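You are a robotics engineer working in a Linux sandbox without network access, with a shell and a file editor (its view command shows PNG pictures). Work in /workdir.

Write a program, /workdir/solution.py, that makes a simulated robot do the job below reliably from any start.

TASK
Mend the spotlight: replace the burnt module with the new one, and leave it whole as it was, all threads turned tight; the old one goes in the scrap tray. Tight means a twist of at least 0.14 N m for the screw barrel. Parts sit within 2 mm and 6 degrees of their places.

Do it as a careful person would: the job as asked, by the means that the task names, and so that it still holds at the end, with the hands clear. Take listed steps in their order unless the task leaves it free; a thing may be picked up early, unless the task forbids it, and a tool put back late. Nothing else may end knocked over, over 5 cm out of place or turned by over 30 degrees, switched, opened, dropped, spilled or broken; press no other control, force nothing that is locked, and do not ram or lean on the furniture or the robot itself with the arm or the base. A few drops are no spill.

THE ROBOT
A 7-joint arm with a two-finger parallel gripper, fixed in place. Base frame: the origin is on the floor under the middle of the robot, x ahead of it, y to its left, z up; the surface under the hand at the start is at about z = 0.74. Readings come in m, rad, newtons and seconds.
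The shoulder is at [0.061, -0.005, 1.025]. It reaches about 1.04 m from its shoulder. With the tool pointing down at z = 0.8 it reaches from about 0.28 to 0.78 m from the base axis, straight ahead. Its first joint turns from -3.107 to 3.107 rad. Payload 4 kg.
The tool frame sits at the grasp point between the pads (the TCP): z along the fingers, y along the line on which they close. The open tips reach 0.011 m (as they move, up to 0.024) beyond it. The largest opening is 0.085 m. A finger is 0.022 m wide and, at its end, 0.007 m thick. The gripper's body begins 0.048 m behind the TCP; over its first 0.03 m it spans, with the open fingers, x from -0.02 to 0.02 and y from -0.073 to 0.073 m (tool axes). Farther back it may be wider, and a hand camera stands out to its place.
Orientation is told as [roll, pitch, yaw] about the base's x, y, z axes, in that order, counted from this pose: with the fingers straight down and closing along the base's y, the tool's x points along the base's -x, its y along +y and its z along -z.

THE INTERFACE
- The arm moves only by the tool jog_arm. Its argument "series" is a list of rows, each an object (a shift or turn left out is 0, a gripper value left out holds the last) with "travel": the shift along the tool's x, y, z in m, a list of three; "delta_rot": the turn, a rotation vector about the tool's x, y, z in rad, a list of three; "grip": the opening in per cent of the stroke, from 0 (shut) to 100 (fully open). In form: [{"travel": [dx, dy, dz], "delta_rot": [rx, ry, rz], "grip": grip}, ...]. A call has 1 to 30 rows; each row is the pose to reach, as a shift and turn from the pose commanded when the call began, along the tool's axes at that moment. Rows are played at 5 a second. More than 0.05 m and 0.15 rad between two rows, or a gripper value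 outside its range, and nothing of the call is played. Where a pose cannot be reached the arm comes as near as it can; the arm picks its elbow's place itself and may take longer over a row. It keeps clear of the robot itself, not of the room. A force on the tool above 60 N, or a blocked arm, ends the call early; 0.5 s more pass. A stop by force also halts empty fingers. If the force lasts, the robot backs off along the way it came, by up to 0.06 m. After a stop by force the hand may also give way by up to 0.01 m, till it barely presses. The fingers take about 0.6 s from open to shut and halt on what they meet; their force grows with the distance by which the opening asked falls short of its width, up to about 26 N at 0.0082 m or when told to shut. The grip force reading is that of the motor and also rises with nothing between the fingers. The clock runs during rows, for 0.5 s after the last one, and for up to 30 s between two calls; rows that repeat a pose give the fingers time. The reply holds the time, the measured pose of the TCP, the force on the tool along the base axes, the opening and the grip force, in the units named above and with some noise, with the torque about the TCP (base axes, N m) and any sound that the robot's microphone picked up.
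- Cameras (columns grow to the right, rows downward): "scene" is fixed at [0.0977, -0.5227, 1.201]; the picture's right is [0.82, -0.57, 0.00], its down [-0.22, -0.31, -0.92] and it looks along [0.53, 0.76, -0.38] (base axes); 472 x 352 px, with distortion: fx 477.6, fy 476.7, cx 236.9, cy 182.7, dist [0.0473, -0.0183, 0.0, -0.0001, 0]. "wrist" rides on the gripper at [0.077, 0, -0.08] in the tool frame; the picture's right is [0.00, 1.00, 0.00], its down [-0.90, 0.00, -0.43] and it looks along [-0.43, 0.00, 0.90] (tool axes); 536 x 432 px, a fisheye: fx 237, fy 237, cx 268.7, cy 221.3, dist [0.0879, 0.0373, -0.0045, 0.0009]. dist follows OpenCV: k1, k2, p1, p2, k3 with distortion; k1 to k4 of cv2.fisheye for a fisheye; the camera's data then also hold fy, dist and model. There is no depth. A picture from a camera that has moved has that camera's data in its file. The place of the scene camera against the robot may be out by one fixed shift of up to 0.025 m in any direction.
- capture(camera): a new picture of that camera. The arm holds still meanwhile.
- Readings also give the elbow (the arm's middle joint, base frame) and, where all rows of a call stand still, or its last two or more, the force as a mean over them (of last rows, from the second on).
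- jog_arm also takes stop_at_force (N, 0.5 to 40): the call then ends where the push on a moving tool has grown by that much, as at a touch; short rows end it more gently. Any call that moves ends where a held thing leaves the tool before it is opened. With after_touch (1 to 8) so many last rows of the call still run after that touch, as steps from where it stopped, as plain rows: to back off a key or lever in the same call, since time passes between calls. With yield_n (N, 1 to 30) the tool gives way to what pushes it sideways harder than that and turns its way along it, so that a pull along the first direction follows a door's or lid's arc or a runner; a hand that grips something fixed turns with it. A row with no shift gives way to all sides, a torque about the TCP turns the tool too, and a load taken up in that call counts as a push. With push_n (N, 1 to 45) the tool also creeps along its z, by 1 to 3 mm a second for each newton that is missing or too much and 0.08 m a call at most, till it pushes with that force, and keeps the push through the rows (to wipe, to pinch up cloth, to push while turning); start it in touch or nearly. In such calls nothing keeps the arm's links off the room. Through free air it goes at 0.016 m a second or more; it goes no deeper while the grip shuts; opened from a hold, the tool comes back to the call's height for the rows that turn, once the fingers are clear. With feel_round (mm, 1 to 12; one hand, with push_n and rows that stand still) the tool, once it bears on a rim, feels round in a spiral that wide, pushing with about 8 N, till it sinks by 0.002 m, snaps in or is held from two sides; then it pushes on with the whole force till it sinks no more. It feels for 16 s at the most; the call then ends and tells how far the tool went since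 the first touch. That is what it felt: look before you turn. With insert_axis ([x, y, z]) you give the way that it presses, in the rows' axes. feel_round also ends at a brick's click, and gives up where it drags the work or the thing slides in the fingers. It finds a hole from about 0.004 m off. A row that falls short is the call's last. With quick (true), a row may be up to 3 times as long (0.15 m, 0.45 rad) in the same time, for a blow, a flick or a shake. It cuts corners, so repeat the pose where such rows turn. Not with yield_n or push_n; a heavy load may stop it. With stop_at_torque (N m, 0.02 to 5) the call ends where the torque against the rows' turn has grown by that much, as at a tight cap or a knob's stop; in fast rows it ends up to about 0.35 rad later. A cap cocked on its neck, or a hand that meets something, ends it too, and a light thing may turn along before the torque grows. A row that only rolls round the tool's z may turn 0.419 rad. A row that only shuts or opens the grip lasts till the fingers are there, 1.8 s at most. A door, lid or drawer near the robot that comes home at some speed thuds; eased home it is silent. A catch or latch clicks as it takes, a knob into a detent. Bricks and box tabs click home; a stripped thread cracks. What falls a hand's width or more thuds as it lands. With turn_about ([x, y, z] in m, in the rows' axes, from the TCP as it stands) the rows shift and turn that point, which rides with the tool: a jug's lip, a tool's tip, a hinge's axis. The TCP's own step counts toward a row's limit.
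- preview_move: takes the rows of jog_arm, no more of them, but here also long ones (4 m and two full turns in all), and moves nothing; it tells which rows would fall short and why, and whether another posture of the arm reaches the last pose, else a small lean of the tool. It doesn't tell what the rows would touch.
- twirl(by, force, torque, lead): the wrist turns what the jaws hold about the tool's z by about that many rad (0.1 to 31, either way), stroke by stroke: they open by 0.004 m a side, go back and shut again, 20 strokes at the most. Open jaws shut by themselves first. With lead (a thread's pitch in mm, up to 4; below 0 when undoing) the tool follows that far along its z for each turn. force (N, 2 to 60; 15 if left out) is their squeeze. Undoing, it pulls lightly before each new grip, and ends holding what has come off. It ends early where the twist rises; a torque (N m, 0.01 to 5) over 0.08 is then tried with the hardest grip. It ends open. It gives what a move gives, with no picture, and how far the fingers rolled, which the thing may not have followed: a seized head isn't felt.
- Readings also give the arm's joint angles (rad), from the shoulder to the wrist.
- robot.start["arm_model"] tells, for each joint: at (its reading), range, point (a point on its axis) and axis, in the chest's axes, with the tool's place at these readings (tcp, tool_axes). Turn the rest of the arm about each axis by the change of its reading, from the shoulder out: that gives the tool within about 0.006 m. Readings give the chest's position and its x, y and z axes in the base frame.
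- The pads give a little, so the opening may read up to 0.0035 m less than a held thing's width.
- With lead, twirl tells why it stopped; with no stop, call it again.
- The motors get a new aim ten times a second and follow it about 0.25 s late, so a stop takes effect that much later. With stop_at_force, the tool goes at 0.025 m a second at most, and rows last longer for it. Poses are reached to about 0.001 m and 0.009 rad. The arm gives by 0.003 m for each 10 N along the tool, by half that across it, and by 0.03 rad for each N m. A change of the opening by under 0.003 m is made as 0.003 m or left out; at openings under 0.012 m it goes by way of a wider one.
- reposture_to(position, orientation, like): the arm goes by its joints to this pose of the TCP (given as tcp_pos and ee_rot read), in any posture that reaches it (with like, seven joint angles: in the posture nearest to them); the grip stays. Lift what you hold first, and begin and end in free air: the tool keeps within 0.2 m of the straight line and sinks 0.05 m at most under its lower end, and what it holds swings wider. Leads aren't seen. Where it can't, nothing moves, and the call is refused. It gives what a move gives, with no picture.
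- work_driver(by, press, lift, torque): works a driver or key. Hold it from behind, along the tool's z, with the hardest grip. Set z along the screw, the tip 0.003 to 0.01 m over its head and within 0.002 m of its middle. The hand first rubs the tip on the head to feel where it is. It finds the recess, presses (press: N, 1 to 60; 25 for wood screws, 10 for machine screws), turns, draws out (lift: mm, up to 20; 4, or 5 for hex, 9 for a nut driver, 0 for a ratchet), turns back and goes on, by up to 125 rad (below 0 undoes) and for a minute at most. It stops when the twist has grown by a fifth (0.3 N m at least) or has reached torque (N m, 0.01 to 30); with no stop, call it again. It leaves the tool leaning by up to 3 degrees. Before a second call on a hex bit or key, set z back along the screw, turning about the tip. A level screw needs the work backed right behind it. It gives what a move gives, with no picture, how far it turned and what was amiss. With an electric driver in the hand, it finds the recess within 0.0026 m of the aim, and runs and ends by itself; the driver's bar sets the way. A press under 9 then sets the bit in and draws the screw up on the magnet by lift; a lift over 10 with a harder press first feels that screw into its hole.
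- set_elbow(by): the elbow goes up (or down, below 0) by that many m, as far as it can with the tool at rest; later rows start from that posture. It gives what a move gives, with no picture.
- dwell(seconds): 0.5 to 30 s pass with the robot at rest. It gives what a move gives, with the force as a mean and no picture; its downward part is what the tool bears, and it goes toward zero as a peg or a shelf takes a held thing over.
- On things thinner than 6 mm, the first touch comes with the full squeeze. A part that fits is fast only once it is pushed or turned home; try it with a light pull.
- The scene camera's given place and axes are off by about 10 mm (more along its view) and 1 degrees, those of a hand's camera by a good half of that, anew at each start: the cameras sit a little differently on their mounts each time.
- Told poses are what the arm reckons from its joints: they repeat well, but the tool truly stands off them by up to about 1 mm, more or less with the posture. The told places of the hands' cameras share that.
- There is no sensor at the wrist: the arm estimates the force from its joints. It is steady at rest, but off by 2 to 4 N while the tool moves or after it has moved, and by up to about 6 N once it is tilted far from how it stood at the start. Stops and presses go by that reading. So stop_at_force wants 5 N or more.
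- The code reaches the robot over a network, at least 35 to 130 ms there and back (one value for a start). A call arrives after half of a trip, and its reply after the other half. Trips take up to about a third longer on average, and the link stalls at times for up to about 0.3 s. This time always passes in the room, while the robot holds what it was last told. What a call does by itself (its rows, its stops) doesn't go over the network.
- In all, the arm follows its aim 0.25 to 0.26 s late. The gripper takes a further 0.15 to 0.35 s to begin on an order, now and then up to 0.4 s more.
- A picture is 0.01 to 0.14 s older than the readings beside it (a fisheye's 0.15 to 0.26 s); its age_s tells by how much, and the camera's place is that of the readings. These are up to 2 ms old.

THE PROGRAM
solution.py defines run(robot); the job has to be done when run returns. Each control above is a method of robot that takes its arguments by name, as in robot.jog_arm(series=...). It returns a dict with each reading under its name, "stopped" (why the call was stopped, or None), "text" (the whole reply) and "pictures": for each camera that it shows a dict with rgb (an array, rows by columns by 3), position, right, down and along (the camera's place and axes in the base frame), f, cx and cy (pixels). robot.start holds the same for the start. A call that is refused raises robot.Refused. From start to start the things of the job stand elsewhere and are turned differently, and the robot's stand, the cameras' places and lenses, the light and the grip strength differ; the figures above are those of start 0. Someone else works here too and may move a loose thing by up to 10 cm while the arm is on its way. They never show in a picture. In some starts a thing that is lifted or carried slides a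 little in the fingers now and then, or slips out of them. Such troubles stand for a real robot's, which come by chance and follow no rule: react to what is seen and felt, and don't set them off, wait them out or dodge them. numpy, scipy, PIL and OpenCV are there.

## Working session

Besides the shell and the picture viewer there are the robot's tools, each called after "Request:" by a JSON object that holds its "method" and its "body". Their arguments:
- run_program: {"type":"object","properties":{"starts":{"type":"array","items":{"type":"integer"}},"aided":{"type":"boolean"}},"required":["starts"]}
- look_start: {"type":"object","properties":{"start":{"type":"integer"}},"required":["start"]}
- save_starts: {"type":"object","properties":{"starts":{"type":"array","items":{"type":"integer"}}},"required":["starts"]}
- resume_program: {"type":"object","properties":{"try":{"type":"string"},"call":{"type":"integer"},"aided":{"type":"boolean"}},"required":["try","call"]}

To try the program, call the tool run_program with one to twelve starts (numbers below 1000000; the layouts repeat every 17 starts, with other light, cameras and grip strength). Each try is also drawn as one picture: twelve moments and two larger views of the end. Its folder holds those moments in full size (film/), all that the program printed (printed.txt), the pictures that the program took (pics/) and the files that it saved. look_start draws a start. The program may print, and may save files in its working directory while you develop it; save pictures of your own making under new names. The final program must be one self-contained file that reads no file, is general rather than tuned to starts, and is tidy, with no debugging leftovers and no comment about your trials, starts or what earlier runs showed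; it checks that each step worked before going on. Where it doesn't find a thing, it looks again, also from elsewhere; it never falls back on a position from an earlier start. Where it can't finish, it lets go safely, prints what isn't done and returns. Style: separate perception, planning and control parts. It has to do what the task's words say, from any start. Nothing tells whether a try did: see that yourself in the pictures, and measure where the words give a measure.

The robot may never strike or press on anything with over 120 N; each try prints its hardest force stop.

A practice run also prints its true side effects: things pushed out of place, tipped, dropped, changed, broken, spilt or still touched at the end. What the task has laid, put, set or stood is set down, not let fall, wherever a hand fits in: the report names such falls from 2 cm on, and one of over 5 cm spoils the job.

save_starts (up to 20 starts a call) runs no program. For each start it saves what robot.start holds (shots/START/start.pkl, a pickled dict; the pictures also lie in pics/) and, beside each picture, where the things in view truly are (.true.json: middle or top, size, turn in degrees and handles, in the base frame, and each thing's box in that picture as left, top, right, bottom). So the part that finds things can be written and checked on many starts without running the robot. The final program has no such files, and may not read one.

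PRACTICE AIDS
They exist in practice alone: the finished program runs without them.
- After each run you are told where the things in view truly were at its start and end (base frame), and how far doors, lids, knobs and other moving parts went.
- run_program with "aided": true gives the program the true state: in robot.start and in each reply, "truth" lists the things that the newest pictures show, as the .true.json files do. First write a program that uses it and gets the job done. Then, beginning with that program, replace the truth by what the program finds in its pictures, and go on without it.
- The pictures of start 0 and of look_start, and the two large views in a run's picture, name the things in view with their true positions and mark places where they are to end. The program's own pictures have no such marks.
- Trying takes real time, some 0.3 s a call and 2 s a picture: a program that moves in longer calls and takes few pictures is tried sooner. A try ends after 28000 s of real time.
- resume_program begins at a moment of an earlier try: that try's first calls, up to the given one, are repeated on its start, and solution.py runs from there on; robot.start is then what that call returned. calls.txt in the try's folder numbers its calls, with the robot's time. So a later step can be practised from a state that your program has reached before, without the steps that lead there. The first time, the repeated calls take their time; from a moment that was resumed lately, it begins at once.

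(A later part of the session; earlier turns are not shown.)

```bash
cd /workdir && cat src/b_perception.py
```

```text
# =================================================================================================
# Perception
# =================================================================================================

# How far a fit may stray from its guess: shifts and turns along the thing's own axes.
ON_LEVEL = (0.01, 0.01, 0.0007, 0.0, 0.0, 0.3)
UPRIGHT = (0.01, 0.01, 0.005, 0.0, 0.0, 0.3)
RISING = (0.0007, 0.0007, 0.01, 0.0, 0.0, 0.03)
FREE = (0.01, 0.01, 0.01, 0.2, 0.2, 0.3)
FIRMLY_HELD = (0.0004, 0.0003, 0.0006, 0.003, 0.003, 0.01)
SLID_STRAIGHT = (0.0003, 0.0003, 0.005, 0.003, 0.005, 0.01)
SLID = (0.005, 0.0003, 0.005, 0.003, 0.05, 0.01)

RECOGNISED = 0.62       # the share of an outline that has to lie on edges of the picture


class Picture:
    """A fisheye picture of the wrist camera, with the tool's pose at that moment."""

    def __init__(self, data, tool):
        self.image = cv2.GaussianBlur(np.asarray(data["rgb"], np.float32), (0, 0), 0.6)
        self.hsv = cv2.cvtColor(np.minimum(self.image / 255, 1), cv2.COLOR_RGB2HSV)
        self.hsv[..., 0] = (self.hsv[..., 0] + 90) % 360 - 90
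        self.glare = cv2.erode(self.image.mean(axis=2), np.ones((3, 3), np.uint8)) > 238
        self.grain = self._edge_directions()
        self.focus = np.array([data["f"], data["fy"]])
        self.centre = np.array([data["cx"], data["cy"]])
        self.bend = np.append(np.asarray(data["dist"])[::-1], 1.0)
        axes = np.column_stack([data["right"], data["down"], data["along"]])
        camera = Pose(data["position"], Rotation.from_matrix(axes).as_matrix())
        by_camera = camera @ GIVEN_CAMERA.inverse()
        self.tool = Pose((by_camera.p + 2 * tool.p) / 3, by_camera.R)

    def _edge_directions(self):
        """For each pixel, the cosine and sine of twice its edge's angle, faded where it is faint."""
        dx, dy = (cv2.Sobel(self.image, cv2.CV_32F, *order) / 8 for order in ((1, 0), (0, 1)))
        xx, yy, xy = (dx * dx).mean(axis=2), (dy * dy).mean(axis=2), (dx * dy).mean(axis=2)
        return cv2.GaussianBlur(np.dstack([xx - yy, 2 * xy]) / (xx + yy + 25)[..., None], (0, 0), 1.0)

    def project(self, points):
        """The pixels of points in the camera's frame."""
        off_axis = np.hypot(points[..., 0], points[..., 1]) + 1e-9
        angle = np.arctan2(off_axis, points[..., 2])
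        scale = angle * np.polyval(self.bend, angle ** 2) / off_axis
        return points[..., :2] * scale[..., None] * self.focus + self.centre

    def rays(self, pixels):
        """The directions of pixels in the camera's frame."""
        flat = (pixels - self.centre) / self.focus
        angles = np.linspace(0.0, 1.5, 200)
        angle = np.interp(np.linalg.norm(flat, axis=1), angles * np.polyval(self.bend, angles ** 2), angles)
        return np.column_stack([unit(flat) * np.sin(angle)[:, None], np.cos(angle)])

    def nearest_edges(self, pixels, normals, shades, reach):
        """For each pixel: how far along its normal the likeliest edge lies, and its contrast."""
        steps = np.arange(-reach - 1.5, reach + 1.51, 0.5)
        lines = pixels[:, None] + steps[:, None] * normals[:, None]
        along = (normals[:, ::-1] * (1, -1))[:, None]
        profiles = np.array([cv2.remap(self.image, (lines + side * along).astype(np.float32), None,
                                       cv2.INTER_CUBIC) for side in (-0.8, 0.0, 0.8)])
        fall = (profiles[:, :, :-2] - profiles[:, :, 2:]).mean(axis=0)
        contrast = np.sqrt((fall ** 2).mean(axis=2)) * (fall.mean(axis=2) * shades[:, None] >= 0)
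        askew = np.sqrt(((profiles[0] - profiles[2])[:, 2:-2] ** 2).mean(axis=2)) / 1.6
        before, here, after = contrast[:, :-2], contrast[:, 1:-1], contrast[:, 2:]
        steps = steps[2:-2]
        peaks = (here >= before) & (here > after) & (askew < 0.4 * here + 0.5)
        merit = peaks * here / (here + 8) * np.exp(-(steps / reach) ** 2 / 2)
        best = np.arange(len(pixels)), merit.argmax(axis=1)
        curve = np.minimum(before[best] - 2 * here[best] + after[best], -1e-6)
        fraction = np.clip((before[best] - after[best]) / curve, -1, 1) / 4
        return steps[best[1]] + fraction, here[best] * (merit[best] > 0)


def look_up(image, pixels):
    """The image's values at the nearest pixels."""
    columns = np.clip(np.rint(pixels[..., 0]), 0, image.shape[1] - 1).astype(int)
    rows = np.clip(np.rint(pixels[..., 1]), 0, image.shape[0] - 1).astype(int)
    return image[rows, columns]


class View:
    """A picture with the camera's pose in some frame, and boxes that block its sight."""

    def __init__(self, picture, camera, blinds=()):
        self.picture, self.camera = picture, camera
        self.open = np.zeros(picture.image.shape[:2], np.uint8)
        cv2.circle(self.open, tuple(int(c) for c in picture.centre), int(1.2 * picture.focus[0]), 1, -1)
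        self.open[:3] = self.open[-3:] = self.open[:, :3] = self.open[:, -3:] = 0
        for box in blinds:
            between = (box[:, None] + box[None]).reshape(-1, 3) / 2
            cv2.fillConvexPoly(self.open, cv2.convexHull(np.rint(self.project(between)).astype(np.int32)), 0)

    def project(self, points):
        return self.picture.project((points - self.camera.p) @ self.camera.R)

    def sees(self, pixels):
        return look_up(self.open, pixels) > 0

    def grid(self, z, pitch=2.0):
        """The points at height z that lie behind a grid of pixels."""
        rows, columns = self.open.shape
        pixels = np.mgrid[0:columns:pitch, 0:rows:pitch].reshape(2, -1).T
        rays = self.picture.rays(pixels[self.sees(pixels)]) @ self.camera.R.T
        rays = rays[rays[:, 2] < -0.35]
        return self.camera.p + rays * ((z - self.camera.z) / rays[:, 2:])

    def facing(self, outline, pose):
        """Which points of an outline lie on the side that is turned to the camera."""
        toward = unit(pose.inverse().apply(self.camera.p) - outline.points)
        return np.einsum("nfk,nk->nf", outline.faces, toward).max(axis=1) > 0.25

    def trace(self, points, tangents):
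        """The pixels of edge points, and the edge's outward normals in the picture."""
        pixels = self.project(points)
        along = self.project(points + 1e-4 * tangents) - pixels
        return pixels, unit(along[..., ::-1] * (-1, 1))

    def coloured(self, thing, rotation, places):
        """At which of the places the picture has the thing's colour."""
        pixels = self.project(places[:, None] + thing.probes @ rotation.T)
        low, high = np.transpose([thing.colour.hue, thing.colour.saturation, thing.colour.value])
        hsv = look_up(self.picture.hsv, pixels)
        return ((hsv >= low) & (hsv <= high)).all(axis=2).mean(axis=1) > 0.7

    def likeness(self, thing, rotation, places):
        """How well the picture's edges follow the thing's outline at each place, up to 1."""
        outline = thing.outline
        chosen = np.flatnonzero(self.facing(outline, Pose(places.mean(axis=0), rotation)))
        chosen = chosen[::max(1, len(chosen) // 40)]
        pixels, normals = self.trace(places[:, None] + outline.points[chosen] @ rotation.T,
                                     outline.tangents[chosen] @ rotation.T)
        grain, x, y = look_up(self.picture.grain, pixels), normals[..., 0], normals[..., 1]
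        return ((grain[..., 0] * (x * x - y * y) + grain[..., 1] * 2 * x * y) * self.sees(pixels)).mean(axis=1)

    def is_bare(self, centre, radius):
        """Whether a level disc is in sight and shows nothing but the plain grey bench."""
        steps = np.arange(-radius, radius + 1e-6, 0.002)
        x, y = np.meshgrid(steps, steps)
        pixels = self.project(np.dstack([x, y, 0 * x]) + centre)
        disc = np.hypot(x, y) <= radius
        seen = disc & (cv2.erode(look_up(self.open, pixels), np.ones((7, 7), np.uint8)) > 0)
        if seen.sum() < 0.6 * disc.sum():
            return False
        patch = np.log(cv2.GaussianBlur(look_up(self.picture.image, pixels), (0, 0), 1.0) + 10)
        steep = cv2.morphologyEx(patch, cv2.MORPH_GRADIENT, np.ones((3, 3), np.uint8)).max(axis=2)
        saturation = np.median(look_up(self.picture.hsv, pixels)[seen, 1])
        return (steep[seen] > 0.22).sum() < 6 and saturation < 0.3


@dataclass
class Match:
    pose: Pose
    support: float      # the share of the outline found, in the view that shows least of it


def fit(thing, views, guess, spread, reaches=(4.0, 2.5, 1.5, 1.5)):
    """Move a guessed pose until the thing's outline lies on the edges in all the views.

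    Beside the pose, the state holds a slight change of scale, so that edges that bloom don't
    pass for depth, and a slight shift of each view but the first, for the arm's own errors.
    """
    outline = thing.outline
    sigma = np.concatenate([spread, [0.008], [0.0, 0.0], np.full(2 * len(views) - 2, 0.7)])
    state = np.zeros(len(sigma))

    def placed(values):
        return guess.nudged(values[:3], values[3:6]).apply(outline.points * (1 + values[6]))

    for reach in reaches:
        pose, points = guess.nudged(state[:3], state[3:6]), placed(state)
        varied = np.array([placed(state[:7] + change) for change in 1e-5 * np.eye(7)])
        found = []
        for index, view in enumerate(views):
            own = slice(7 + 2 * index, 9 + 2 * index)
            facing = view.facing(outline, pose)
            pixels, normals = view.trace(points, outline.tangents @ pose.R.T)
            seen = facing & view.sees(pixels) & ~look_up(view.picture.glare, pixels)
            if seen.sum() <= 0.4 * facing.sum():
                return Match(guess, 0.0)
            pixels, normals = pixels[seen], normals[seen]
            slopes = np.zeros((len(pixels), len(state)))
            slopes[:, :7] = ((view.project(varied[:, seen]) - pixels) * normals).sum(axis=2).T / 1e-5
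            slopes[:, own] = normals
            edges = view.picture.nearest_edges(pixels + state[own], normals, outline.shades[seen], reach)
            found.append((slopes * sigma, *edges))
        step = robust_step(*map(np.concatenate, zip(*found)), state / np.maximum(sigma, 1e-12), reach)
        state += step * sigma
    support = min(np.mean((np.abs(offsets - slopes @ step) < 0.9) & (contrast > 3.5))
                  for slopes, offsets, contrast in found)
    plausible = abs(state[6]) < 0.03 and np.abs(state[7:]).max() < 4.0
    return Match(guess.nudged(state[:3], state[3:6]), support * plausible)


def robust_step(slopes, offsets, contrast, strayed, reach):
    """A least squares step, in sigmas, that heeds clear edges and ignores stray ones."""
    step = np.zeros(len(strayed))
    for tolerance in reach / np.array([1, 2, 3, 4, 4]):
        weights = 4 * contrast ** 2 / (contrast ** 2 + 36) / (1 + ((offsets - slopes @ step) / tolerance) ** 2)
        step = np.linalg.solve(slopes.T @ (slopes * weights[:, None]) + np.eye(len(step)),
                               slopes.T @ (weights * offsets) - strayed)
    return step


def search(thing, views, trials, spread, tries=5):
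    """The best match among trial poses, which come as pairs of a rotation and many places."""
    view, ranked = views[0], []
    for rotation, places in trials:
        places = places[view.coloured(thing, rotation, places)]
        if len(places):
            batches = np.array_split(places, len(places) // 4000 + 1)
            scores = np.concatenate([view.likeness(thing, rotation, batch) for batch in batches])
            for _ in range(tries):
                best = scores.argmax()
                ranked.append((scores[best], Pose(places[best], rotation)))
                scores[np.linalg.norm(places - places[best], axis=1) < 0.004] = 0.0
    ranked.sort(key=lambda entry: -entry[0])
    matches = [fit(thing, views, pose, spread) for score, pose in ranked[:tries] if score > 0.15]
    return max(matches, key=lambda match: match.support, default=Match(Pose(), 0.0))


def search_level(thing, views, z, near, radius, spread=UPRIGHT, taken=()):
    """Look for a thing that stands upright with its top at about z, within a radius of a place."""
    places = views[0].grid(z)
    places = places[apart(places, near) < radius]
    for place in taken:
        places = places[apart(places, place) > 0.025]
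    yaws = [WORK_YAW] if thing.is_round else WORK_YAW + np.radians(np.arange(-90, 90, 7.5))
    return search(thing, views, [(turn(z=yaw), places) for yaw in yaws], spread)


class Eye:
    """The wrist camera."""

    def __init__(self, robot):
        self.robot = robot
        self.mount = GIVEN_CAMERA

    def picture(self, tool):
        return Picture(self.robot.capture(camera="wrist")["pictures"]["wrist"], tool)

    def calibrate(self, pictures):
        """Find how the camera truly sits on the hand, from pictures of the open fingers."""
        views = [View(picture, GIVEN_CAMERA) for picture in pictures]
        places = np.mgrid[-14:15, -14:15, -14:15].reshape(3, -1).T * 0.0013
        match = search(FINGERS, views, [(np.eye(3), places)], (0.01, 0.01, 0.01, 0.01, 0.01, 0.01))
        if match.support > RECOGNISED:
            self.mount = match.pose.inverse() @ GIVEN_CAMERA
        return match.support > RECOGNISED

    def view(self, picture, opening, load=()):
        """A picture as a view of the room, past the hand and the box of what it holds."""
        blinds = [picture.tool.apply(box) for box in (*hand_boxes(opening), *load)]
        return View(picture, picture.tool @ self.mount, blinds)

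    def find_in_hand(self, picture, part, expected):
        """The match of a part between the pads, in the tool frame, and whether it has slid."""
        views = [View(picture, self.mount)]
        firm = fit(part, views, expected, FIRMLY_HELD, reaches=(2.5, 1.5, 1.5))
        in_place = np.linalg.norm(np.subtract(*views[0].project(np.array([firm.pose.p, expected.p])))) < 2.0
        if in_place and firm.support > 0.8:
            return firm, False
        places = np.mgrid[-18:19, 0:1, -24:40].reshape(3, -1).T * 0.0008
        straight = search(part, views, [(expected.R, expected.p + places[places[:, 0] == 0])], SLID_STRAIGHT, 2)
        trials = [(turn(y=pitch) @ expected.R, expected.p + places) for pitch in np.arange(-0.6, 0.61, 0.1)]
        anyhow = search(part, views, trials, SLID)
        if in_place and firm.support > max(straight.support - 0.1, anyhow.support - 0.2):
            return firm, False
        return straight if straight.support > anyhow.support - 0.12 else anyhow, True
```

```bash
cd /workdir && cat src/c_planning.py
```

```text
# =================================================================================================
# Planning
# =================================================================================================

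SHOULDER = np.array([0.06, 0.0, 1.025])
HAND_LENGTH = 0.3095            # from the wrist's bend to the TCP
ARM_LENGTH = 0.724              # from the shoulder to the wrist's bend, with the elbow still bent
LOOKOUT_Z = 1.08
LOOKOUTS = ((0.53, 0.2), (0.53, -0.05), (0.45, 0.42), (0.48, -0.3), (0.38, 0.1))
ANY_SPIN = np.radians(np.arange(0, 360, 10))
JAW_PLAY = 0.014                # how much wider than a part the jaws open round it


def pointing_down(place, z, yaw=WORK_YAW):
    return upright(place, z, yaw) @ Pose(R=FINGERS_DOWN)


def overreach(tool):
    """The horizontal shift by which a tool pose lies beyond the arm's reach."""
    arm = tool.p - HAND_LENGTH * tool.R[:, 2] - SHOULDER
    allowed = np.sqrt(max(ARM_LENGTH ** 2 - arm[2] ** 2, 0.0))
    return arm[:2] * max(0.0, 1 - allowed / np.linalg.norm(arm[:2]))


def pulled_in(tool):
    return tool.shifted(*-overreach(tool))


def wrist_roll(tool):
    """How far the last joint is from its stop; it rolls the way that tightens, up to a full turn."""
    return (np.arctan2(tool.p[1], tool.p[0]) - tool.yaw) % (2 * np.pi)


def wrist_allows(tool):
    return 0.25 < wrist_roll(tool) < 0.35 + np.pi


def leaned_to_reach(tool, pivot, axis):
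    """The pose leaned about an axis through a point on its z by as little as it takes, or None."""
    for lean in sorted(np.arange(-0.5, 0.51, 0.01), key=abs):
        leaned = tool.nudged((0.0, 0.0, pivot), lean * np.asarray(axis)).nudged((0.0, 0.0, -pivot))
        if not overreach(leaned.shifted(z=0.04)).any():
            return leaned
    return None


class World:
    """What is known of the bench and the things on it."""

    def __init__(self):
        self.bench_readings = []
        self.lamp = None            # the pose of the spotlight's body
        self.stand = None           # where the new module was found
        self.stack = [OLD_MODULE, CLAMP, CUP, LENS, BARREL]     # what sits on it, bottom up
        self.places = {}            # where each thing was last seen
        self.overviews = []

    @property
    def bench(self):
        return float(np.median(self.bench_readings)) if self.bench_readings else 0.74

    @property
    def lamp_top(self):
        return self.bench + max([PIN_LEVEL] + [part.level for part in self.stack])

    @property
    def skyline(self):
        """The height that clears everything, wherever the loose parts stand."""
        return max([self.lamp_top] + [pose.z for pose in self.places.values()])

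    def seat(self, part):
        return self.lamp.at_height(self.bench + part.level)

    def on_lamp(self, pose):
        return apart(pose.p, self.lamp.p) < 0.005 and pose.z > self.lamp.z

    def obstacles(self, besides=()):
        """Upright cylinders (middle, radius, top) round the known things, but those at some places."""
        found = [(self.lamp.p, 0.062, self.bench + 0.02), (self.lamp.p, 0.044, self.bench + 0.057),
                 (self.lamp.p, 0.03, self.lamp_top), (self.stand.p, 0.035, self.stand.z)]
        found += [(pose.p, np.hypot(thing.length, 0.0 if thing.is_round else thing.width) / 2, pose.z)
                  for thing, pose in self.places.items()]
        return [entry for entry in found if all(apart(entry[0], place) > 0.012 for place in besides)]

    def clearance(self, grasp, besides=()):
        """The least gap between the hand with its camera and the things round a grasped part."""
        finger = (0.0, grasp.opening / 2 + 0.008, tip_reach(grasp.opening) - 0.01)
        balls = [(finger, 0.012), ((0.0, grasp.opening / 2 + 0.02, -0.03), 0.02), ((0.0, 0.055, -0.06), 0.025)]
        balls += [(np.multiply(centre, (1, -1, 1)), size) for centre, size in balls]
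        balls += [(GIVEN_CAMERA.p, 0.03), ((0.0, 0.0, -0.095), 0.045)]
        return min(max(apart(point, middle) - radius, point[2] - top) - size
                   for centre, size in balls for point in [grasp.tool.apply(np.array(centre))]
                   for middle, radius, top in self.obstacles([grasp.pose.p, *besides]))


@dataclass
class Grasp:
    """A part at a pose, with the tool that takes or holds it there."""
    part: Thing
    tool: Pose
    hold: Pose      # the part in the tool frame

    @property
    def pose(self):
        return self.tool @ self.hold

    @property
    def opening(self):
        return self.part.span(self.hold) + JAW_PLAY


def handiest(world, grasps, besides=()):
    """Of some grasps, the one with room round it that is nearest to the usual attitude, or None."""
    def cost(grasp):
        cramped = max(0.0, 0.008 - world.clearance(grasp, besides))
        swing = np.linalg.norm(grasp.tool.step_to(pointing_down(grasp.tool.p, grasp.tool.z))[1])
        crosswise = grasp.part.span(grasp.hold) != grasp.part.width
        return 600 * cramped + swing + 2 * crosswise + 3 * (np.pi - grasp.tool.tilt)
    return min((grasp for grasp in grasps if wrist_allows(grasp.tool)), key=cost, default=None)


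def viewpoint(place, z):
    """The tool pose from which the camera looks almost straight down on a place."""
    return pointing_down(place, z).nudged((-0.062, 0.0, 0.0))


def plan_grip(world, part, pose, besides=()):
    """The grasp that takes a part from above, or None if the arm can't get there."""
    grasps = []
    for spin in WORK_YAW - pose.yaw + ANY_SPIN if part.is_round else ANY_SPIN[::9]:
        attitude = Pose(R=turn(z=spin) @ FINGERS_DOWN)
        tip = tip_reach(part.span(attitude.inverse()))
        tool = leaned_to_reach(pose @ attitude.shifted(z=tip - part.grip), tip, (0, 1, 0))
        if tool:
            grasps.append(Grasp(part, tool, tool.inverse() @ pose))
    return handiest(world, grasps, besides)


def part_in_the_way(world, grasp):
    """A taller part on the bench that has to make room for a grasp, or None."""
    if world.clearance(grasp) > 0.003:
        return None
    for other, pose in sorted(world.places.items(), key=lambda entry: apart(entry[1].p, grasp.pose.p)):
        if other.is_round and pose.z > grasp.pose.z + 0.002 and not world.on_lamp(pose):
            freed = plan_grip(world, grasp.part, grasp.pose, [pose.p])
            if world.clearance(freed, [pose.p]) > world.clearance(grasp) + 0.002:
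                return other
    return None


def plan_setting(world, part, hold, goal, spins):
    """The pose for a held part, turned about the vertical by one of the spins to suit the arm."""
    tools = [goal.nudged(rotation=(0.0, 0.0, spin)) @ hold.inverse() for spin in spins]
    grasp = handiest(world, [Grasp(part, tool, hold) for tool in tools
                             if not overreach(tool.shifted(z=part.entry + 0.015)).any()])
    return grasp and grasp.pose


def plan_scrapping(world, hold):
    """The pose for the held old module on the middle of the tray's floor."""
    tray = world.places[TRAY]
    sideways = unit(np.cross(tray.p - SHOULDER, (0.0, 0.0, 1.0)))
    tools = [upright(tray.p, world.bench + TRAY_FLOOR + OLD_MODULE.height, yaw) @ hold.inverse()
             for yaw in WORK_YAW + ANY_SPIN]
    tools = [leaned_to_reach(tool, hold.z, sideways @ tool.R) for tool in tools]
    grasp = handiest(world, [Grasp(OLD_MODULE, tool, hold) for tool in tools if tool])
    return grasp and grasp.pose


def parking_spots(world):
    """Bare spots on the robot's side of the lamp, well away from everything, the nearest first."""
    grid = np.mgrid[-0.4:0.4:0.015, -0.4:0.4:0.015].reshape(2, -1).T + world.lamp.p[:2]
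    distance = apart(grid, SHOULDER)
    grid = grid[(distance > 0.33) & (distance < 0.66) & (grid[:, 0] < world.lamp.p[0] - 0.1)]
    for middle, radius, _ in world.obstacles():
        grid = grid[apart(grid, middle) > radius + 0.085]
    for place in grid[np.argsort(apart(grid, world.lamp.p))]:
        spot = np.append(place, world.bench)
        if any(view.is_bare(spot, 0.07) for view in world.overviews):
            yield spot


def likeliest_offset(misses):
    """Where a seat most likely is against its measured place, given the offsets that missed it."""
    offsets = np.mgrid[-15:16, -15:16, 0:1].reshape(3, -1).T * 0.0002
    belief = np.exp(-(np.linalg.norm(offsets, axis=1) / 0.0013) ** 2)
    for miss in misses:
        belief *= 1 - 0.9 * np.exp(-(apart(offsets, miss) / 0.0009) ** 2)
    return offsets[belief.argmax()]
```

```bash
cd /workdir && sed -n 1,330p src/d_control.py
```

```text
# =================================================================================================
# Control
# =================================================================================================

TOUCH = 6.0             # the force that ends a careful move
STROKE = 3.0            # one turn of the wrist on the barrel
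TIGHT = 0.22            # the twist that has to be felt at the end, well over the 0.14 N m asked for
TIGHTENING_GRIP = 22.0
ATTEMPTS = 5


class Mishap(Exception):
    """A step went wrong in a way that may be put right."""


class Blocked(Mishap):
    """A part has to be moved aside first."""

    def __init__(self, part):
        super().__init__(f"the {part.name} is in the way")
        self.part = part


class Failure(Exception):
    """The job can't go on."""


class Arm:
    """Moves to poses in the base frame, and keeps the latest readings."""

    def __init__(self, robot):
        self.robot = robot
        self.sounds = []
        self._note(robot.start)
        self.aim = self.pose

    def _note(self, reply):
        self.reply = reply
        self.pose = Pose(reply["tcp_pos"], Rotation.from_euler("xyz", reply["ee_rot"]).as_matrix() @ FINGERS_DOWN)
        self.opening = reply["gripper_width"]
        if reply.get("heard"):
            self.sounds.append(str(reply["heard"]))

    def heard(self, sound):
        return any(sound in entry for entry in self.sounds)

    def _play(self, poses, opening=None, **stops):
        """Run through poses, five a second; tell whether the last one was reached."""
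        rows = []
        for pose in poses:
            shift, rotation = self.aim.step_to(pose)
            rows.append({"travel": shift.round(7).tolist(), "delta_rot": rotation.round(7).tolist()})
            if opening is not None:
                rows[-1]["grip"] = float(np.clip(100 * opening / FULLY_OPEN, 0, 100))
        self._note(self.robot.jog_arm(series=rows, **stops))
        arrived = not self.reply["stopped"] and "out of reach" not in self.reply["text"]
        self.aim = poses[-1] if arrived else self.pose
        return arrived

    def _follow(self, goal, shares, **options):
        start = self.aim
        shift, rotation = start.step_to(goal)
        poses = [start.nudged(shift * share, rotation * share) for share in shares]
        return all(self._play(poses[i:i + 28], **options) for i in range(0, len(poses), 28))

    def unfold(self, goal):
        """Take up an elbow-up posture with the fingers down."""
        bearing = np.arctan2(goal.p[1], goal.p[0] - SHOULDER[0])
        posture = [bearing, 0.4, 0.0, 1.3, 0.0, 1.45, np.pi - bearing + goal.yaw]
        self._note(self.robot.reposture_to(position=goal.p.tolist(), orientation=[0.0, 0.0, float(goal.yaw)],
                                           like=[float(angle) for angle in posture]))
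        self.aim = self.pose

    def glide(self, goal, opening=None):
        """Move through free air, easing in and out."""
        goal = pulled_in(goal)
        shift, rotation = self.aim.step_to(goal)
        count = 2 + int(max(np.linalg.norm(shift) / 0.028, np.linalg.norm(rotation) / 0.09))
        shares = (1 - np.cos(np.pi * np.arange(1, count + 1) / count)) / 2
        if not self._follow(goal, [*shares, 1.0], opening=opening):
            raise Mishap("the arm was stopped on its way")
        shift, rotation = self.aim.step_to(self.pose)
        if np.linalg.norm(shift) < 0.004:
            self.aim = self.aim.nudged(shift / 4, rotation / 4)

    def creep(self, goal, speed, force=None, turn_speed=0.1):
        """Move slowly, until the push grows by the force if one is given; tell whether it got there."""
        shift, rotation = self.aim.step_to(goal)
        count = 1 + int(5 * max(np.linalg.norm(shift) / speed, np.linalg.norm(rotation) / turn_speed))
        stops = {"stop_at_force": force} if force else {}
        return self._follow(pulled_in(goal), np.arange(1, count + 1) / count, **stops)

    def roll_to(self, roll, speed, lead=0.0):
        """Turn about the tool's own z, advancing by the lead for each radian; tell how far it turned."""
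        start = wrist_roll(self.aim)
        count = 1 + int(5 * abs(roll - start) / speed)
        self._play([self.aim.nudged((0.0, 0.0, lead * angle), (0.0, 0.0, angle))
                    for angle in (roll - start) * np.arange(1, count + 1) / count])
        return wrist_roll(self.aim) - start

    def grip(self, opening):
        self._play([self.aim], opening)

    def wait(self, seconds=0.5):
        self._note(self.robot.dwell(seconds=seconds))

    def twist(self):
        """The torque about the vertical, as a mean at rest."""
        first = self.reply["torque"][2]
        self.wait()
        return (first + self.reply["torque"][2]) / 2


class Mender:
    """The skills that the job is made of. Each checks its result and raises if it is wrong."""

    def __init__(self, robot):
        self.arm, self.eye, self.world = Arm(robot), Eye(robot), World()
        self.held = None        # the part in the hand
        self.hold = None        # its pose in the tool frame
        self.slides = 0         # how often it has been seen to slide

    # ----- looking

    def look(self):
        """A view of the room from where the hand is; what it holds is measured too."""
        picture = self.eye.picture(self.arm.pose)
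        if not self.held:
            return self.eye.view(picture, self.arm.opening)
        if self.arm.opening < self.held.span(self.hold) - 0.006:
            raise Mishap(f"the {self.held.name} has left the fingers")
        match, slid = self.eye.find_in_hand(picture, self.held, self.hold)
        if match.support < 0.5:
            raise Mishap(f"the {self.held.name} can't be made out in the fingers")
        if slid:
            self.slides += np.linalg.norm(match.pose.p - self.hold.p) > 0.0005
            self.hold = match.pose
        return self.eye.view(picture, self.arm.opening, [self.hold.apply(self.held.box)])

    def look_twice(self, place, z):
        """Two views from high up, a little apart, which tell real things from printed ones."""
        views = []
        for side in (0.035, -0.035):
            self.travel(pointing_down(place, z).shifted(y=side))
            views.append(self.look())
        return views

    def calibrate(self):
        self.arm.unfold(pointing_down(LOOKOUTS[0], LOOKOUT_Z))
        self.arm.grip(FULLY_OPEN)
        for place in LOOKOUTS:
            if self.eye.calibrate([view.picture for view in self.look_twice(place, LOOKOUT_Z)]):
                return
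        raise Failure("the fingers can't be made out in the wrist camera")

    def survey(self):
        """Find the spotlight, the new module and the tray."""
        world = self.world
        self.calibrate()
        wanted = {BARREL: BARREL.level, NEW_MODULE: STAND_LEVEL, TRAY: TRAY.level}
        for place in LOOKOUTS:
            views = self.look_twice(place, LOOKOUT_Z)
            world.overviews += views
            for thing, level in list(wanted.items()):
                match = search_level(thing, views, world.bench + level, place, 0.45)
                if match.support > 0.75:
                    world.places[thing] = match.pose.at_height(world.bench + level)
                    del wanted[thing]
            if not wanted:
                break
        else:
            raise Failure("there is no " + " and no ".join(thing.name for thing in wanted) + " in sight")
        world.lamp = world.places[BARREL].shifted(z=BODY.level - BARREL.level)
        world.stand = world.places[NEW_MODULE]
        views = self.look_twice(world.lamp.p[:2] - (0.16, 0.0), world.bench + 0.22)
        self.eye.calibrate([view.picture for view in views])
        world.overviews = views + world.overviews

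    def sightings(self, thing):
        """Guesses of where a thing is: where it was last, then wherever it shows from high up."""
        world = self.world
        last = world.places.get(thing) or world.seat(thing)
        yield last
        taken = [pose.p for other, pose in world.places.items() if other not in (thing, TRAY)]
        near = pulled_in(pointing_down(last.p, LOOKOUT_Z)).p
        for place, z in [(near, world.bench + 0.22)] + [(place, LOOKOUT_Z) for place in LOOKOUTS]:
            views = self.look_twice(place, z)
            for ground in (world.bench, world.stand.z - NEW_MODULE.height):
                match = search_level(thing, views, ground + thing.height, last.p, 0.3, taken=taken)
                if match.support > 0.75:
                    yield match.pose.at_height(ground + thing.height)
            if thing is not TRAY and apart(last.p, world.lamp.p) < 0.04:
                yield world.seat(thing)

    def sight(self, thing, guess):
        """Look straight down on a thing near a guessed pose: its pose or None, and the view."""
        for _ in range(3):
            self.travel(viewpoint(guess.p, max(self.clear_height(), guess.z + 0.04)))
            view = self.look()
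            match = search_level(thing, [view], guess.z, guess.p, 0.02, ON_LEVEL)
            if match.support < 0.7:
                break
            if apart(match.pose.p, guess.p) < 0.012:
                return match.pose, view
            guess = match.pose
        return None, view

    def locate(self, part):
        """Measure a part from above and from where it is about to be gripped."""
        for guess in self.sightings(part):
            pose, above = self.sight(part, guess)
            grasp = pose and plan_grip(self.world, part, pose)
            if not grasp:
                continue
            self.world.places[part] = pose
            other = part_in_the_way(self.world, grasp)
            if other:
                raise Blocked(other)
            self.travel(grasp.tool.at_height(pose.z + 0.036), grasp.opening)
            match = fit(part, [above, self.look()], pose, UPRIGHT, reaches=(6.0, 4.0, 2.5, 1.5, 1.5))
            if match.support > RECOGNISED:
                self.world.places[part] = match.pose
                return match.pose
        raise Failure(f"the {part.name} is nowhere in sight and in reach")

    def locate_tray(self):
        for guess in self.sightings(TRAY):
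            pose, _ = self.sight(TRAY, guess)
            if pose:
                self.world.places[TRAY] = pose
                return pose
        raise Failure("the scrap tray is nowhere in sight")

    def locate_seat(self, part):
        """Where a part belongs, measured on what it has to go onto."""
        world = self.world
        guide = world.stack[-1] if part.is_round else BODY
        pose, _ = self.sight(guide, world.seat(guide))
        if not pose:
            raise Mishap(f"the {guide.name} doesn't show where it belongs")
        if guide is BODY:
            world.lamp = pose
        earlier = world.lamp if part in (NEW_MODULE, BARREL) else world.places[world.stack[-1]]
        level = part.level + (THREAD_LENGTH if part is BARREL else 0.0)
        return upright((pose.p + earlier.p) / 2, world.bench + level, world.lamp.yaw)

    def body_rise(self):
        """How far the spotlight's body is lifted in its nest, up to about 12 mm."""
        view, lamp = self.eye.view(self.eye.picture(self.arm.pose), self.arm.opening), self.world.lamp
        match = fit(BLOCK, [view], lamp.shifted(z=0.006), RISING, reaches=(4.0, 3.0, 2.0, 1.5))
        return match.pose.z - lamp.z

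    # ----- carrying

    def clear_height(self):
        """The TCP height at which the fingers and their load pass over everything."""
        lowest = self.hold.apply(self.held.box)[:, 2].max() + self.held.height / 5 if self.held else 0.0
        return self.world.skyline + 0.014 + max(lowest, tip_reach(0.0))

    def travel(self, goal, opening=None):
        """Go up, across over everything, and down to a tool pose."""
        arm = self.arm
        if arm.aim.z < max(self.clear_height(), goal.z) - 0.004:
            arm.glide(arm.aim.at_height(max(self.clear_height(), goal.z)))
        over = goal.at_height(max(self.clear_height(), goal.z))
        arm.glide(over, opening)
        if goal.z < over.z - 1e-6 and not arm.creep(goal, 0.025, force=10.0):
            raise Mishap("the hand met something on its way down")

    def take_hold(self, part):
        """Find a part and shut the fingers on it."""
        arm, world = self.arm, self.world
        pose = self.locate(part)
        if part in world.stack and world.on_lamp(pose) and len(world.bench_readings) < 5:
            world.bench_readings.append(pose.z - part.level)
            world.lamp = upright(pose.p, world.bench + BODY.level, world.lamp.yaw if part.is_round else pose.yaw)
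        grasp = plan_grip(world, part, pose)
        if not grasp:
            raise Failure(f"the {part.name} is out of reach")
        over = grasp.tool.at_height(pose.z + 0.03)
        if np.linalg.norm(arm.aim.step_to(over)[1]) < 0.1:
            arm.glide(over)
        else:
            self.travel(over, grasp.opening)
        if not arm.creep(grasp.tool, 0.025, force=8.0) and arm.pose.z > grasp.tool.z + 0.004:
            raise Mishap(f"the fingers met something on their way to the {part.name}")
        return pose

    def shut_on(self, part, pose):
        """Shut the fingers on a part that stands between them, and measure how it is held."""
        self.arm.grip(0.0)
        picture = self.eye.picture(self.arm.pose)
        expected = squared_by_pads(part, picture.tool.inverse() @ pose)
        if abs(self.arm.opening - part.span(expected)) > 0.004:
            raise Mishap(f"the fingers didn't shut on the {part.name}")
        match, _ = self.eye.find_in_hand(picture, part, expected)
        if match.support < 0.5:
            raise Mishap(f"the {part.name} can't be made out in the fingers")
        self.held, self.hold = part, match.pose

    def pick(self, part):
        """Take a part from wherever it is, undoing what holds it, and lift it clear."""
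        arm, world = self.arm, self.world
        pose = self.take_hold(part)
        fastened = world.on_lamp(pose) and part in (BARREL, CLAMP)
        if fastened and part is BARREL:
            pose = self.unscrew(pose)
        self.shut_on(part, pose)
        if fastened and part is CLAMP:
            self.unsnap()
        start = arm.aim
        arm.creep(start.shifted(z=0.012), 0.015)
        if fastened and self.body_rise() > 0.005:
            arm.creep(start, 0.01, force=10.0)
            self.let_go()
            raise Mishap(f"the {part.name} is still fast on the body")
        if part in world.stack:
            world.stack.remove(part)
        del world.places[part]
        for _ in range(3):
            arm.glide(arm.aim.at_height(max(arm.aim.z, self.clear_height())))
            self.look()
            if arm.aim.z > self.clear_height() - 0.004:
                break

    def line_up(self, goal, height):
        """Bring the held part to rest at a height over a pose, however it sits in the fingers."""
        self.travel((goal @ self.hold.inverse()).shifted(z=height + self.held.height / 5))
        for _ in range(4):
            slides = self.slides
```

```bash
cd /workdir && sed -n 330,800p src/d_control.py; cat src/z_debug.py
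```

```text
            slides = self.slides
            view = self.look()
            if self.slides == slides:
                return view
            self.arm.glide((goal @ self.hold.inverse()).shifted(z=height + self.held.height / 5))
        raise Mishap(f"the {self.held.name} keeps sliding in the fingers")

    def lower(self, goal, beyond=0.006):
        """Lower the held part until it bears; tell how far over the goal it then is."""
        tool = goal @ self.hold.inverse()
        if self.arm.aim.z < tool.z + 0.02 or self.arm.creep(tool.shifted(z=0.008), 0.025, force=8.0):
            self.arm.creep(tool.shifted(z=-beyond), 0.0075, force=TOUCH)
        self.look()
        return (self.arm.pose @ self.hold).z - goal.z

    def let_go(self):
        """Open the fingers round the held part; tell where it was left."""
        part, pose = self.held, self.arm.pose @ self.hold
        self.held = None
        self.world.places[part] = pose
        self.arm.grip(part.span(self.hold) + JAW_PLAY)
        return pose

    def confirm(self, part, pose, tolerance):
        """Draw the fingers off a part, and check in a picture that it stands upright near a pose."""
        self.arm.glide(self.arm.aim.at_height(pose.z + 0.036))
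        match = search_level(part, [self.look()], pose.z, pose.p, 0.008, ON_LEVEL)
        if match.support < RECOGNISED or np.linalg.norm(match.pose.p - pose.p) > tolerance:
            raise Mishap(f"the {part.name} doesn't sit where it was put")
        self.world.places[part] = match.pose

    # ----- putting down

    def park(self):
        """Stand the held part on a bare spot of the bench."""
        part, world = self.held, self.world
        refused = []
        for spot in parking_spots(world):
            if len(refused) > 8 or any(apart(spot, other) < 0.05 for other in refused):
                continue
            goal = plan_setting(world, part, self.hold, upright(spot, world.bench + part.height, WORK_YAW), ANY_SPIN)
            self.travel(viewpoint(spot, self.clear_height()))
            if goal and self.look().is_bare(spot, 0.05):
                break
            refused.append(spot)
        else:
            raise Failure(f"there is no bare spot for the {part.name}")
        self.line_up(goal, 0.012)
        if self.lower(goal) > 0.003 and self.lower(goal) > 0.003:
            raise Mishap(f"something is under the {part.name}")
        self.confirm(part, self.let_go(), 0.005)

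    def scrap(self):
        """Lay the held old module in the tray."""
        for _ in range(ATTEMPTS):
            tray = self.locate_tray()
            goal = plan_scrapping(self.world, self.hold)
            if not goal:
                raise Failure("the scrap tray is out of reach")
            match = fit(TRAY, [self.line_up(goal, 0.045)], tray, ON_LEVEL)
            if match.support > RECOGNISED and apart(match.pose.p, tray.p) < 0.004:
                break
        else:
            raise Failure("the scrap tray doesn't stay where it was seen")
        if self.lower(goal) > 0.012 and self.lower(goal) > 0.012:
            raise Mishap("something is in the way in the scrap tray")
        self.let_go()
        if not self.is_scrapped():
            raise Mishap("the burnt module doesn't show in the scrap tray")

    def is_scrapped(self):
        tray, z = self.locate_tray(), self.world.bench + TRAY_FLOOR + OLD_MODULE.height
        match = search_level(OLD_MODULE, [self.look()], z, tray.p, 0.06)
        inside = np.abs(tray.inverse().apply(match.pose.p)[:2]) < (TRAY.length / 2, TRAY.width / 2)
        return match.support > RECOGNISED and inside.all()

    def install(self):
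        """Put the held part in its place on the spotlight, and fasten it if it is the kind."""
        part, world = self.held, self.world
        seat = self.locate_seat(part)
        seat = plan_setting(world, part, self.hold, seat, ANY_SPIN if part.is_round else (0.0, np.pi))
        if not seat:
            raise Mishap(f"the {part.name} is held in a way that doesn't reach its place")
        self.arm.sounds.clear()
        misses = []
        while True:
            goal = seat.shifted(*likeliest_offset(misses))
            self.line_up(goal, part.entry + 0.007)
            if self.lower(goal, 0.004) < 0.003:
                break
            misses.append(self.arm.pose.apply(self.hold.p) - seat.p)
            if len(misses) > 15:
                raise Mishap(f"the {part.name} doesn't go into its place")
        if part is CLAMP:
            self.snap_home(seat)
        self.let_go()
        if part is BARREL:
            self.tighten()
        self.confirm(part, seat.at_height(world.bench + part.level), 0.002)
        if part is BARREL and self.locate(BARREL).z > world.bench_readings[0] + BARREL.level + 0.0015:
            raise Mishap("the screw barrel stands higher than it did")
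        world.stack.append(part)

    # ----- the fastenings

    def unscrew(self, pose):
        """Turn the barrel up off its thread, stroke by stroke; tell where it then stands."""
        arm = self.arm
        start, left = arm.aim, THREAD_ANGLE + 1.5
        rest = min(wrist_roll(start), 2.5)
        for _ in range(12):
            arm.roll_to(rest + STROKE, 1.9)
            arm.grip(0.0)
            if abs(arm.opening - BARREL.width) > 0.004:
                raise Mishap("the fingers didn't shut on the screw barrel")
            left += arm.roll_to(rest, 1.2)
            arm.grip(BARREL.width + JAW_PLAY)
            if left < 0:
                arm.roll_to(rest, 1.9)
                arm.glide(start)
                return pose.at_height(self.world.bench + BARREL.level + THREAD_LENGTH)
        raise Mishap("the screw barrel doesn't turn")

    def unsnap(self):
        """Wiggle the held clamp until it pops off its pins; a straight pull would lift the lamp."""
        start = self.arm.aim
        self.arm.sounds.clear()
        for angle in (0.05, -0.05, 0.08, -0.08):
            self.arm.creep(start.nudged(rotation=(0.0, 0.0, angle)), 0.01)
            if self.arm.heard("pop"):
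                break
        self.arm.creep(start, 0.01)

    def snap_home(self, seat):
        """Press the held clamp down until it snaps onto its pins."""
        arm = self.arm
        resting = arm.aim.at_height(arm.pose.z)
        for depth in (0.013, 0.018, 0.023):
            if arm.heard("snap"):
                break
            arm.creep(resting.shifted(z=-depth), 0.01)
        snapped = arm.heard("snap")
        arm.sounds.clear()
        arm.creep(resting.at_height(arm.pose.z), 0.02)
        self.look()
        if arm.heard("pop") or not snapped and (arm.pose @ self.hold).z > seat.z + 0.0005:
            raise Mishap("the module clamp didn't snap home")

    def tighten(self):
        """Screw the barrel down until it stalls with a twist that is felt to be enough.

        The grip is light, so that the pads slip before the thread suffers. The torque reading
        drifts when the arm moves, so the twist is taken as its drop when the fingers open.
        """
        arm, world = self.arm, self.world
        start = pointing_down(world.lamp.p, world.seat(BARREL).z + 0.002 - BARREL.grip + tip_reach(BARREL.width))
        squeeze, left, twists = 0.005, THREAD_ANGLE + 0.4, [0.0]
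        for _ in range(22):
            arm.glide(start)
            arm.grip(BARREL.width - squeeze)
            left -= arm.roll_to(wrist_roll(start) + np.clip(left, 0.5, STROKE), 0.8, lead=0.0004)
            loaded, grip_force = arm.twist(), arm.reply["finger_force"]
            arm.grip(BARREL.width + JAW_PLAY)
            twists.append(loaded - arm.twist())
            arm.roll_to(wrist_roll(start), 1.9)
            if min(twists[-2:]) >= TIGHT:
                print(f"The screw barrel stalls at a twist of {np.mean(twists[-2:]):.2f} N m.")
                return
            squeeze = np.clip(squeeze + (TIGHTENING_GRIP - grip_force) * 0.00015, 0.004, 0.009)
        raise Mishap("the screw barrel doesn't come tight")

    # ----- whole steps

    def recover(self):
        """After a mishap: draw back, and set down whatever is still in the hand."""
        arm = self.arm
        arm.wait(1.0)
        if self.held and arm.opening < self.held.span(self.hold) - 0.006:
            self.world.places[self.held] = upright(arm.pose.p, self.world.skyline + self.held.height, WORK_YAW)
            self.held = None
        if not self.held:
            arm.grip(max(arm.opening + JAW_PLAY / 2, 0.04))
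        arm.glide(arm.aim.at_height(max(arm.aim.z, self.clear_height())))
        if self.held:
            self.park()

    def move(self, part, put):
        """Pick a part up and put it somewhere, starting over after a mishap."""
        mishap = None
        for _ in range(ATTEMPTS):
            try:
                if isinstance(mishap, Blocked):
                    self.move(mishap.part, self.park)
                elif mishap:
                    self.recover()
                self.pick(part)
                put()
                return
            except Mishap as trouble:
                print(f"Trying again: {trouble}.")
                mishap = trouble
        raise Failure(f"the {part.name} couldn't be moved in {ATTEMPTS} attempts")

    def recheck_tray(self):
        if not self.is_scrapped():
            self.move(OLD_MODULE, self.scrap)

    def withdraw(self):
        """Take the hand up and away from the work."""
        self.arm.glide(self.arm.aim.at_height(max(self.arm.aim.z, self.clear_height() + 0.03)))
        self.arm.glide(pointing_down(LOOKOUTS[0], LOOKOUT_Z - 0.08))

    def give_up(self):
        """Leave things safe: nothing in the hand, and the hand clear."""
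        for step in (self.recover, self.withdraw):
            try:
                step()
            except (Mishap, Failure, self.arm.robot.Refused) as trouble:
                print(f"While letting go: {trouble}.")


def run(robot):
    mender = Mender(robot)
    steps = [("find the spotlight, the new module and the scrap tray", mender.survey, ())]
    steps += [(f"take off the {part.name}", mender.move, (part, mender.park))
              for part in (BARREL, LENS, CUP, CLAMP)]
    steps += [("put the burnt module in the scrap tray", mender.move, (OLD_MODULE, mender.scrap))]
    steps += [(f"fit the {part.name}", mender.move, (part, mender.install))
              for part in (NEW_MODULE, CLAMP, CUP, LENS, BARREL)]
    steps += [("check the scrap tray", mender.recheck_tray, ()), ("take the hand away", mender.withdraw, ())]
    for index, (_, step, arguments) in enumerate(steps):
        try:
            step(*arguments)
        except (Mishap, Failure, robot.Refused) as trouble:
            print(f"Stopping: {trouble}.")
            mender.give_up()
            print("Not done: " + "; ".join(name for name, _, _ in steps[index:]) + ".")
            return
    print("The spotlight is mended and tight, and the burnt module is in the scrap tray.")


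# ---- development harness
import pickle as _pk, traceback as _tb, functools as _ft
np.set_printoptions(precision=4,suppress=True,linewidth=250)
_F=open('log.txt','w'); _S={'t':0,'n':0,'pic':-1,'d':0}; _P=[]
def _log(*a): print(f"{_S['t']:6.1f} c{_S['n']:<4}"+' '*_S['d'],*a,file=_F,flush=True)
def _fmt(x):
    if isinstance(x,Pose): return f"<{x.p[0]*1000:.1f} {x.p[1]*1000:.1f} {x.p[2]*1000:.1f} y{np.degrees(x.yaw):.1f} t{np.degrees(x.tilt):.1f}>"
    if isinstance(x,Match): return f"{x.support:.2f}{_fmt(x.pose)}"
    if isinstance(x,Grasp): return _fmt(x.tool)+f' o{x.opening*1000:.0f}'
    if isinstance(x,Thing): return x.name
    if isinstance(x,View): return f"v{x.picture.n}"
    if isinstance(x,Picture): return f"p{x.n}"
    if isinstance(x,(list,tuple)): return '('+' '.join(_fmt(y) for y in x[:4])+')' if len(x)<5 else '(..)'
    if isinstance(x,float): return f"{x:.4f}"
    if isinstance(x,(Mender,Eye,Arm,World)): return ''
    if isinstance(x,np.ndarray) and x.size>6: return '[..]'
    if callable(x): return getattr(x,'__name__','f')
    return str(x)
def _wrap(f,enter=False,quiet=False):
    @_ft.wraps(f)
    def g(*a,**k):
        if enter: _log('>',f.__name__,*map(_fmt,a)); _S['d']+=1
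        try: r=f(*a,**k)
        except (Mishap,Failure) as e:
            if not hasattr(e,'logged'): e.logged=1; _log('!! RAISE',f.__name__,e)
            raise
        finally: _S['d']-=enter
        if r is not None or not enter: _log('=',f.__name__,*([] if enter else map(_fmt,a)),'->',_fmt(r))
        return r
    return g
for _n in ('search_level','search_fallen','search_askew','plan_grip','plan_setting','plan_scrapping'):
    if _n in globals(): globals()[_n]=_wrap(globals()[_n])
for _n,_f in list(vars(Mender).items()):
    if callable(_f) and _n not in('__init__','look','travel','clear_height','sightings'): setattr(Mender,_n,_wrap(_f,True))
Eye.find_in_hand=_wrap(Eye.find_in_hand); Arm.twist=_wrap(Arm.twist)
_cal=Eye.calibrate
def _cal2(s,p):
    r=_cal(s,p); d=GIVEN_CAMERA.step_to(s.mount); _log('calibrate',r,d[0]*1000,np.degrees(d[1])); return r
Eye.calibrate=_cal2
_fit=fit
def fit(*a,**k):
    import sys
    r=_fit(*a,**k); fr=sys._getframe(1)
    while fr.f_code.co_name.startswith('<'): fr=fr.f_back
    if not fr.f_code.co_name.startswith(('search','find_in_hand')): _log('  fit',_fmt(a[0]),_fmt(a[1]),_fmt(a[2]),'->',_fmt(r))
    return r
_pic=Eye.picture
def _pic2(s,tool):
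    p=_pic(s,tool); p.n=_S['pic']; _P[-1]['mount']=(s.mount.p,s.mount.R); return p
Eye.picture=_pic2
class _Robot:
    def __init__(s,r): s._r=r; s.start=r.start; s.Refused=r.Refused; s.last=r.start
    def __getattr__(s,name):
        def call(**k):
            r=getattr(s._r,name)(**k); _S['n']+=1
            if name=='capture':
                _S['pic']+=1; p=r['pictures'][k['camera']]; cv2.imwrite(f"p{_S['pic']:03d}.png",p['rgb'][:,:,::-1]); t=r.get('truth')
                _P.append({'cam':{a:b for a,b in p.items() if a!='rgb'},'last':{a:b for a,b in s.last.items() if a not in('pictures','truth')},'truth':t and {x['name']:x for x in (t['things'] if isinstance(t,dict) else t)}})
            else:
                s.last=r; _S['t']=r['time']
                ex={a:b for a,b in k.items() if a!='series'}
                if ex or r['stopped'] or r.get('heard') or 'out of reach' in r['text'] or len(k.get('series',()))==1:
                    _log('   .',name,ex if name=='jog_arm' else '',np.array(r['tcp_pos'])*1000,r['ee_rot'],'F',r['force'],'T',r['torque'],'w',r['gripper_width'],r['finger_force'],'HEARD '+str(r['heard']) if r.get('heard') else '',(r['stopped'] or '')[:90],'OUT OF REACH'*('out of reach' in r['text']))
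            return r
        return call
_run=run
def run(robot):
    try: _run(_Robot(robot))
    except Exception: _log('!! CRASH',_tb.format_exc()); raise
    finally: _pk.dump(_P,open('log.pkl','wb'))
```

Request:
{"method": "run_program", "body": {"starts": [119,124,125], "aided": true}}

```text
start 119: the program ran to its end; ended at 530 s after 353 calls; force stops 0; side effects: none; picture: runs/023_start119/film.png
truly, at the start (base frame, m): module middle [0.602, 0.33, 0.759], turned -90.0 degrees; frosted lens middle [0.642, 0.13, 0.852], turned -90.0 degrees; screw barrel middle [0.642, 0.13, 0.829], turned -90.0 degrees; scrap tray top [0.549, -0.117, 0.744], turned -114.0 degrees; spotlight body middle [0.642, 0.13, 0.784], turned -90.0 degrees; scrap tray middle [0.549, -0.117, 0.755], turned -114.0 degrees
truly, at the end (base frame, m): frosted lens middle [0.642, 0.13, 0.852], turned -101.0 degrees; screw barrel middle [0.642, 0.13, 0.829], turned 32.0 degrees; burnt module middle [0.548, -0.117, 0.745], turned -90.0 degrees; scrap tray top [0.549, -0.117, 0.744], turned -114.0 degrees; spotlight body middle [0.642, 0.13, 0.784], turned -91.0 degrees; leaflet middle [0.851, 0.18, 0.873], turned -94.0 degrees; scrap tray middle [0.549, -0.117, 0.755], turned -114.0 degrees
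The screw barrel stalls at a twist of 0.40 N m.
The spotlight is mended and tight, and the burnt module is in the scrap tray.

start 124: the program ran to its end; ended at 513 s after 352 calls; force stops 0; side effects: none; picture: runs/023_start124/film.png
truly, at the start (base frame, m): module middle [0.602, 0.38, 0.759], turned -90.0 degrees; frosted lens middle [0.642, 0.18, 0.852], turned -90.0 degrees; screw barrel middle [0.642, 0.18, 0.829], turned -90.0 degrees; scrap tray top [0.607, -0.08, 0.744], turned -124.0 degrees; spotlight body middle [0.642, 0.18, 0.784], turned -90.0 degrees
truly, at the end (base frame, m): frosted lens middle [0.641, 0.18, 0.852], turned -68.0 degrees; screw barrel middle [0.642, 0.18, 0.829], turned 33.0 degrees; burnt module middle [0.606, -0.08, 0.745], turned -90.0 degrees; scrap tray top [0.607, -0.08, 0.744], turned -124.0 degrees; spotlight body middle [0.642, 0.18, 0.784], turned -91.0 degrees; scrap tray middle [0.607, -0.08, 0.755], turned -124.0 degrees; leaflet middle [0.869, 0.056, 0.873], turned -81.0 degrees
The screw barrel stalls at a twist of 0.43 N m.
The spotlight is mended and tight, and the burnt module is in the scrap tray.

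start 125: the program ran to its end; ended at 496 s after 352 calls; force stops 0; side effects: none; picture: runs/023_start125/film.png
truly, at the start (base frame, m): module middle [0.602, 0.38, 0.759], turned -90.0 degrees; frosted lens middle [0.642, 0.18, 0.852], turned -90.0 degrees; screw barrel middle [0.642, 0.18, 0.829], turned -90.0 degrees; scrap tray top [0.65, 0.024, 0.744], turned -91.0 degrees; spotlight body middle [0.642, 0.18, 0.784], turned -90.0 degrees
truly, at the end (base frame, m): frosted lens middle [0.642, 0.181, 0.852], turned -90.0 degrees; screw barrel middle [0.642, 0.18, 0.829], turned 34.0 degrees; burnt module middle [0.649, 0.024, 0.745], turned -91.0 degrees; scrap tray top [0.65, 0.024, 0.744], turned -91.0 degrees; spotlight body middle [0.642, 0.18, 0.784], turned -91.0 degrees; scrap tray middle [0.65, 0.024, 0.755], turned -91.0 degrees; leaflet middle [0.89, 0.114, 0.873], turned -85.0 degrees
The screw barrel stalls at a twist of 0.30 N m.
The spotlight is mended and tight, and the burnt module is in the scrap tray.
```

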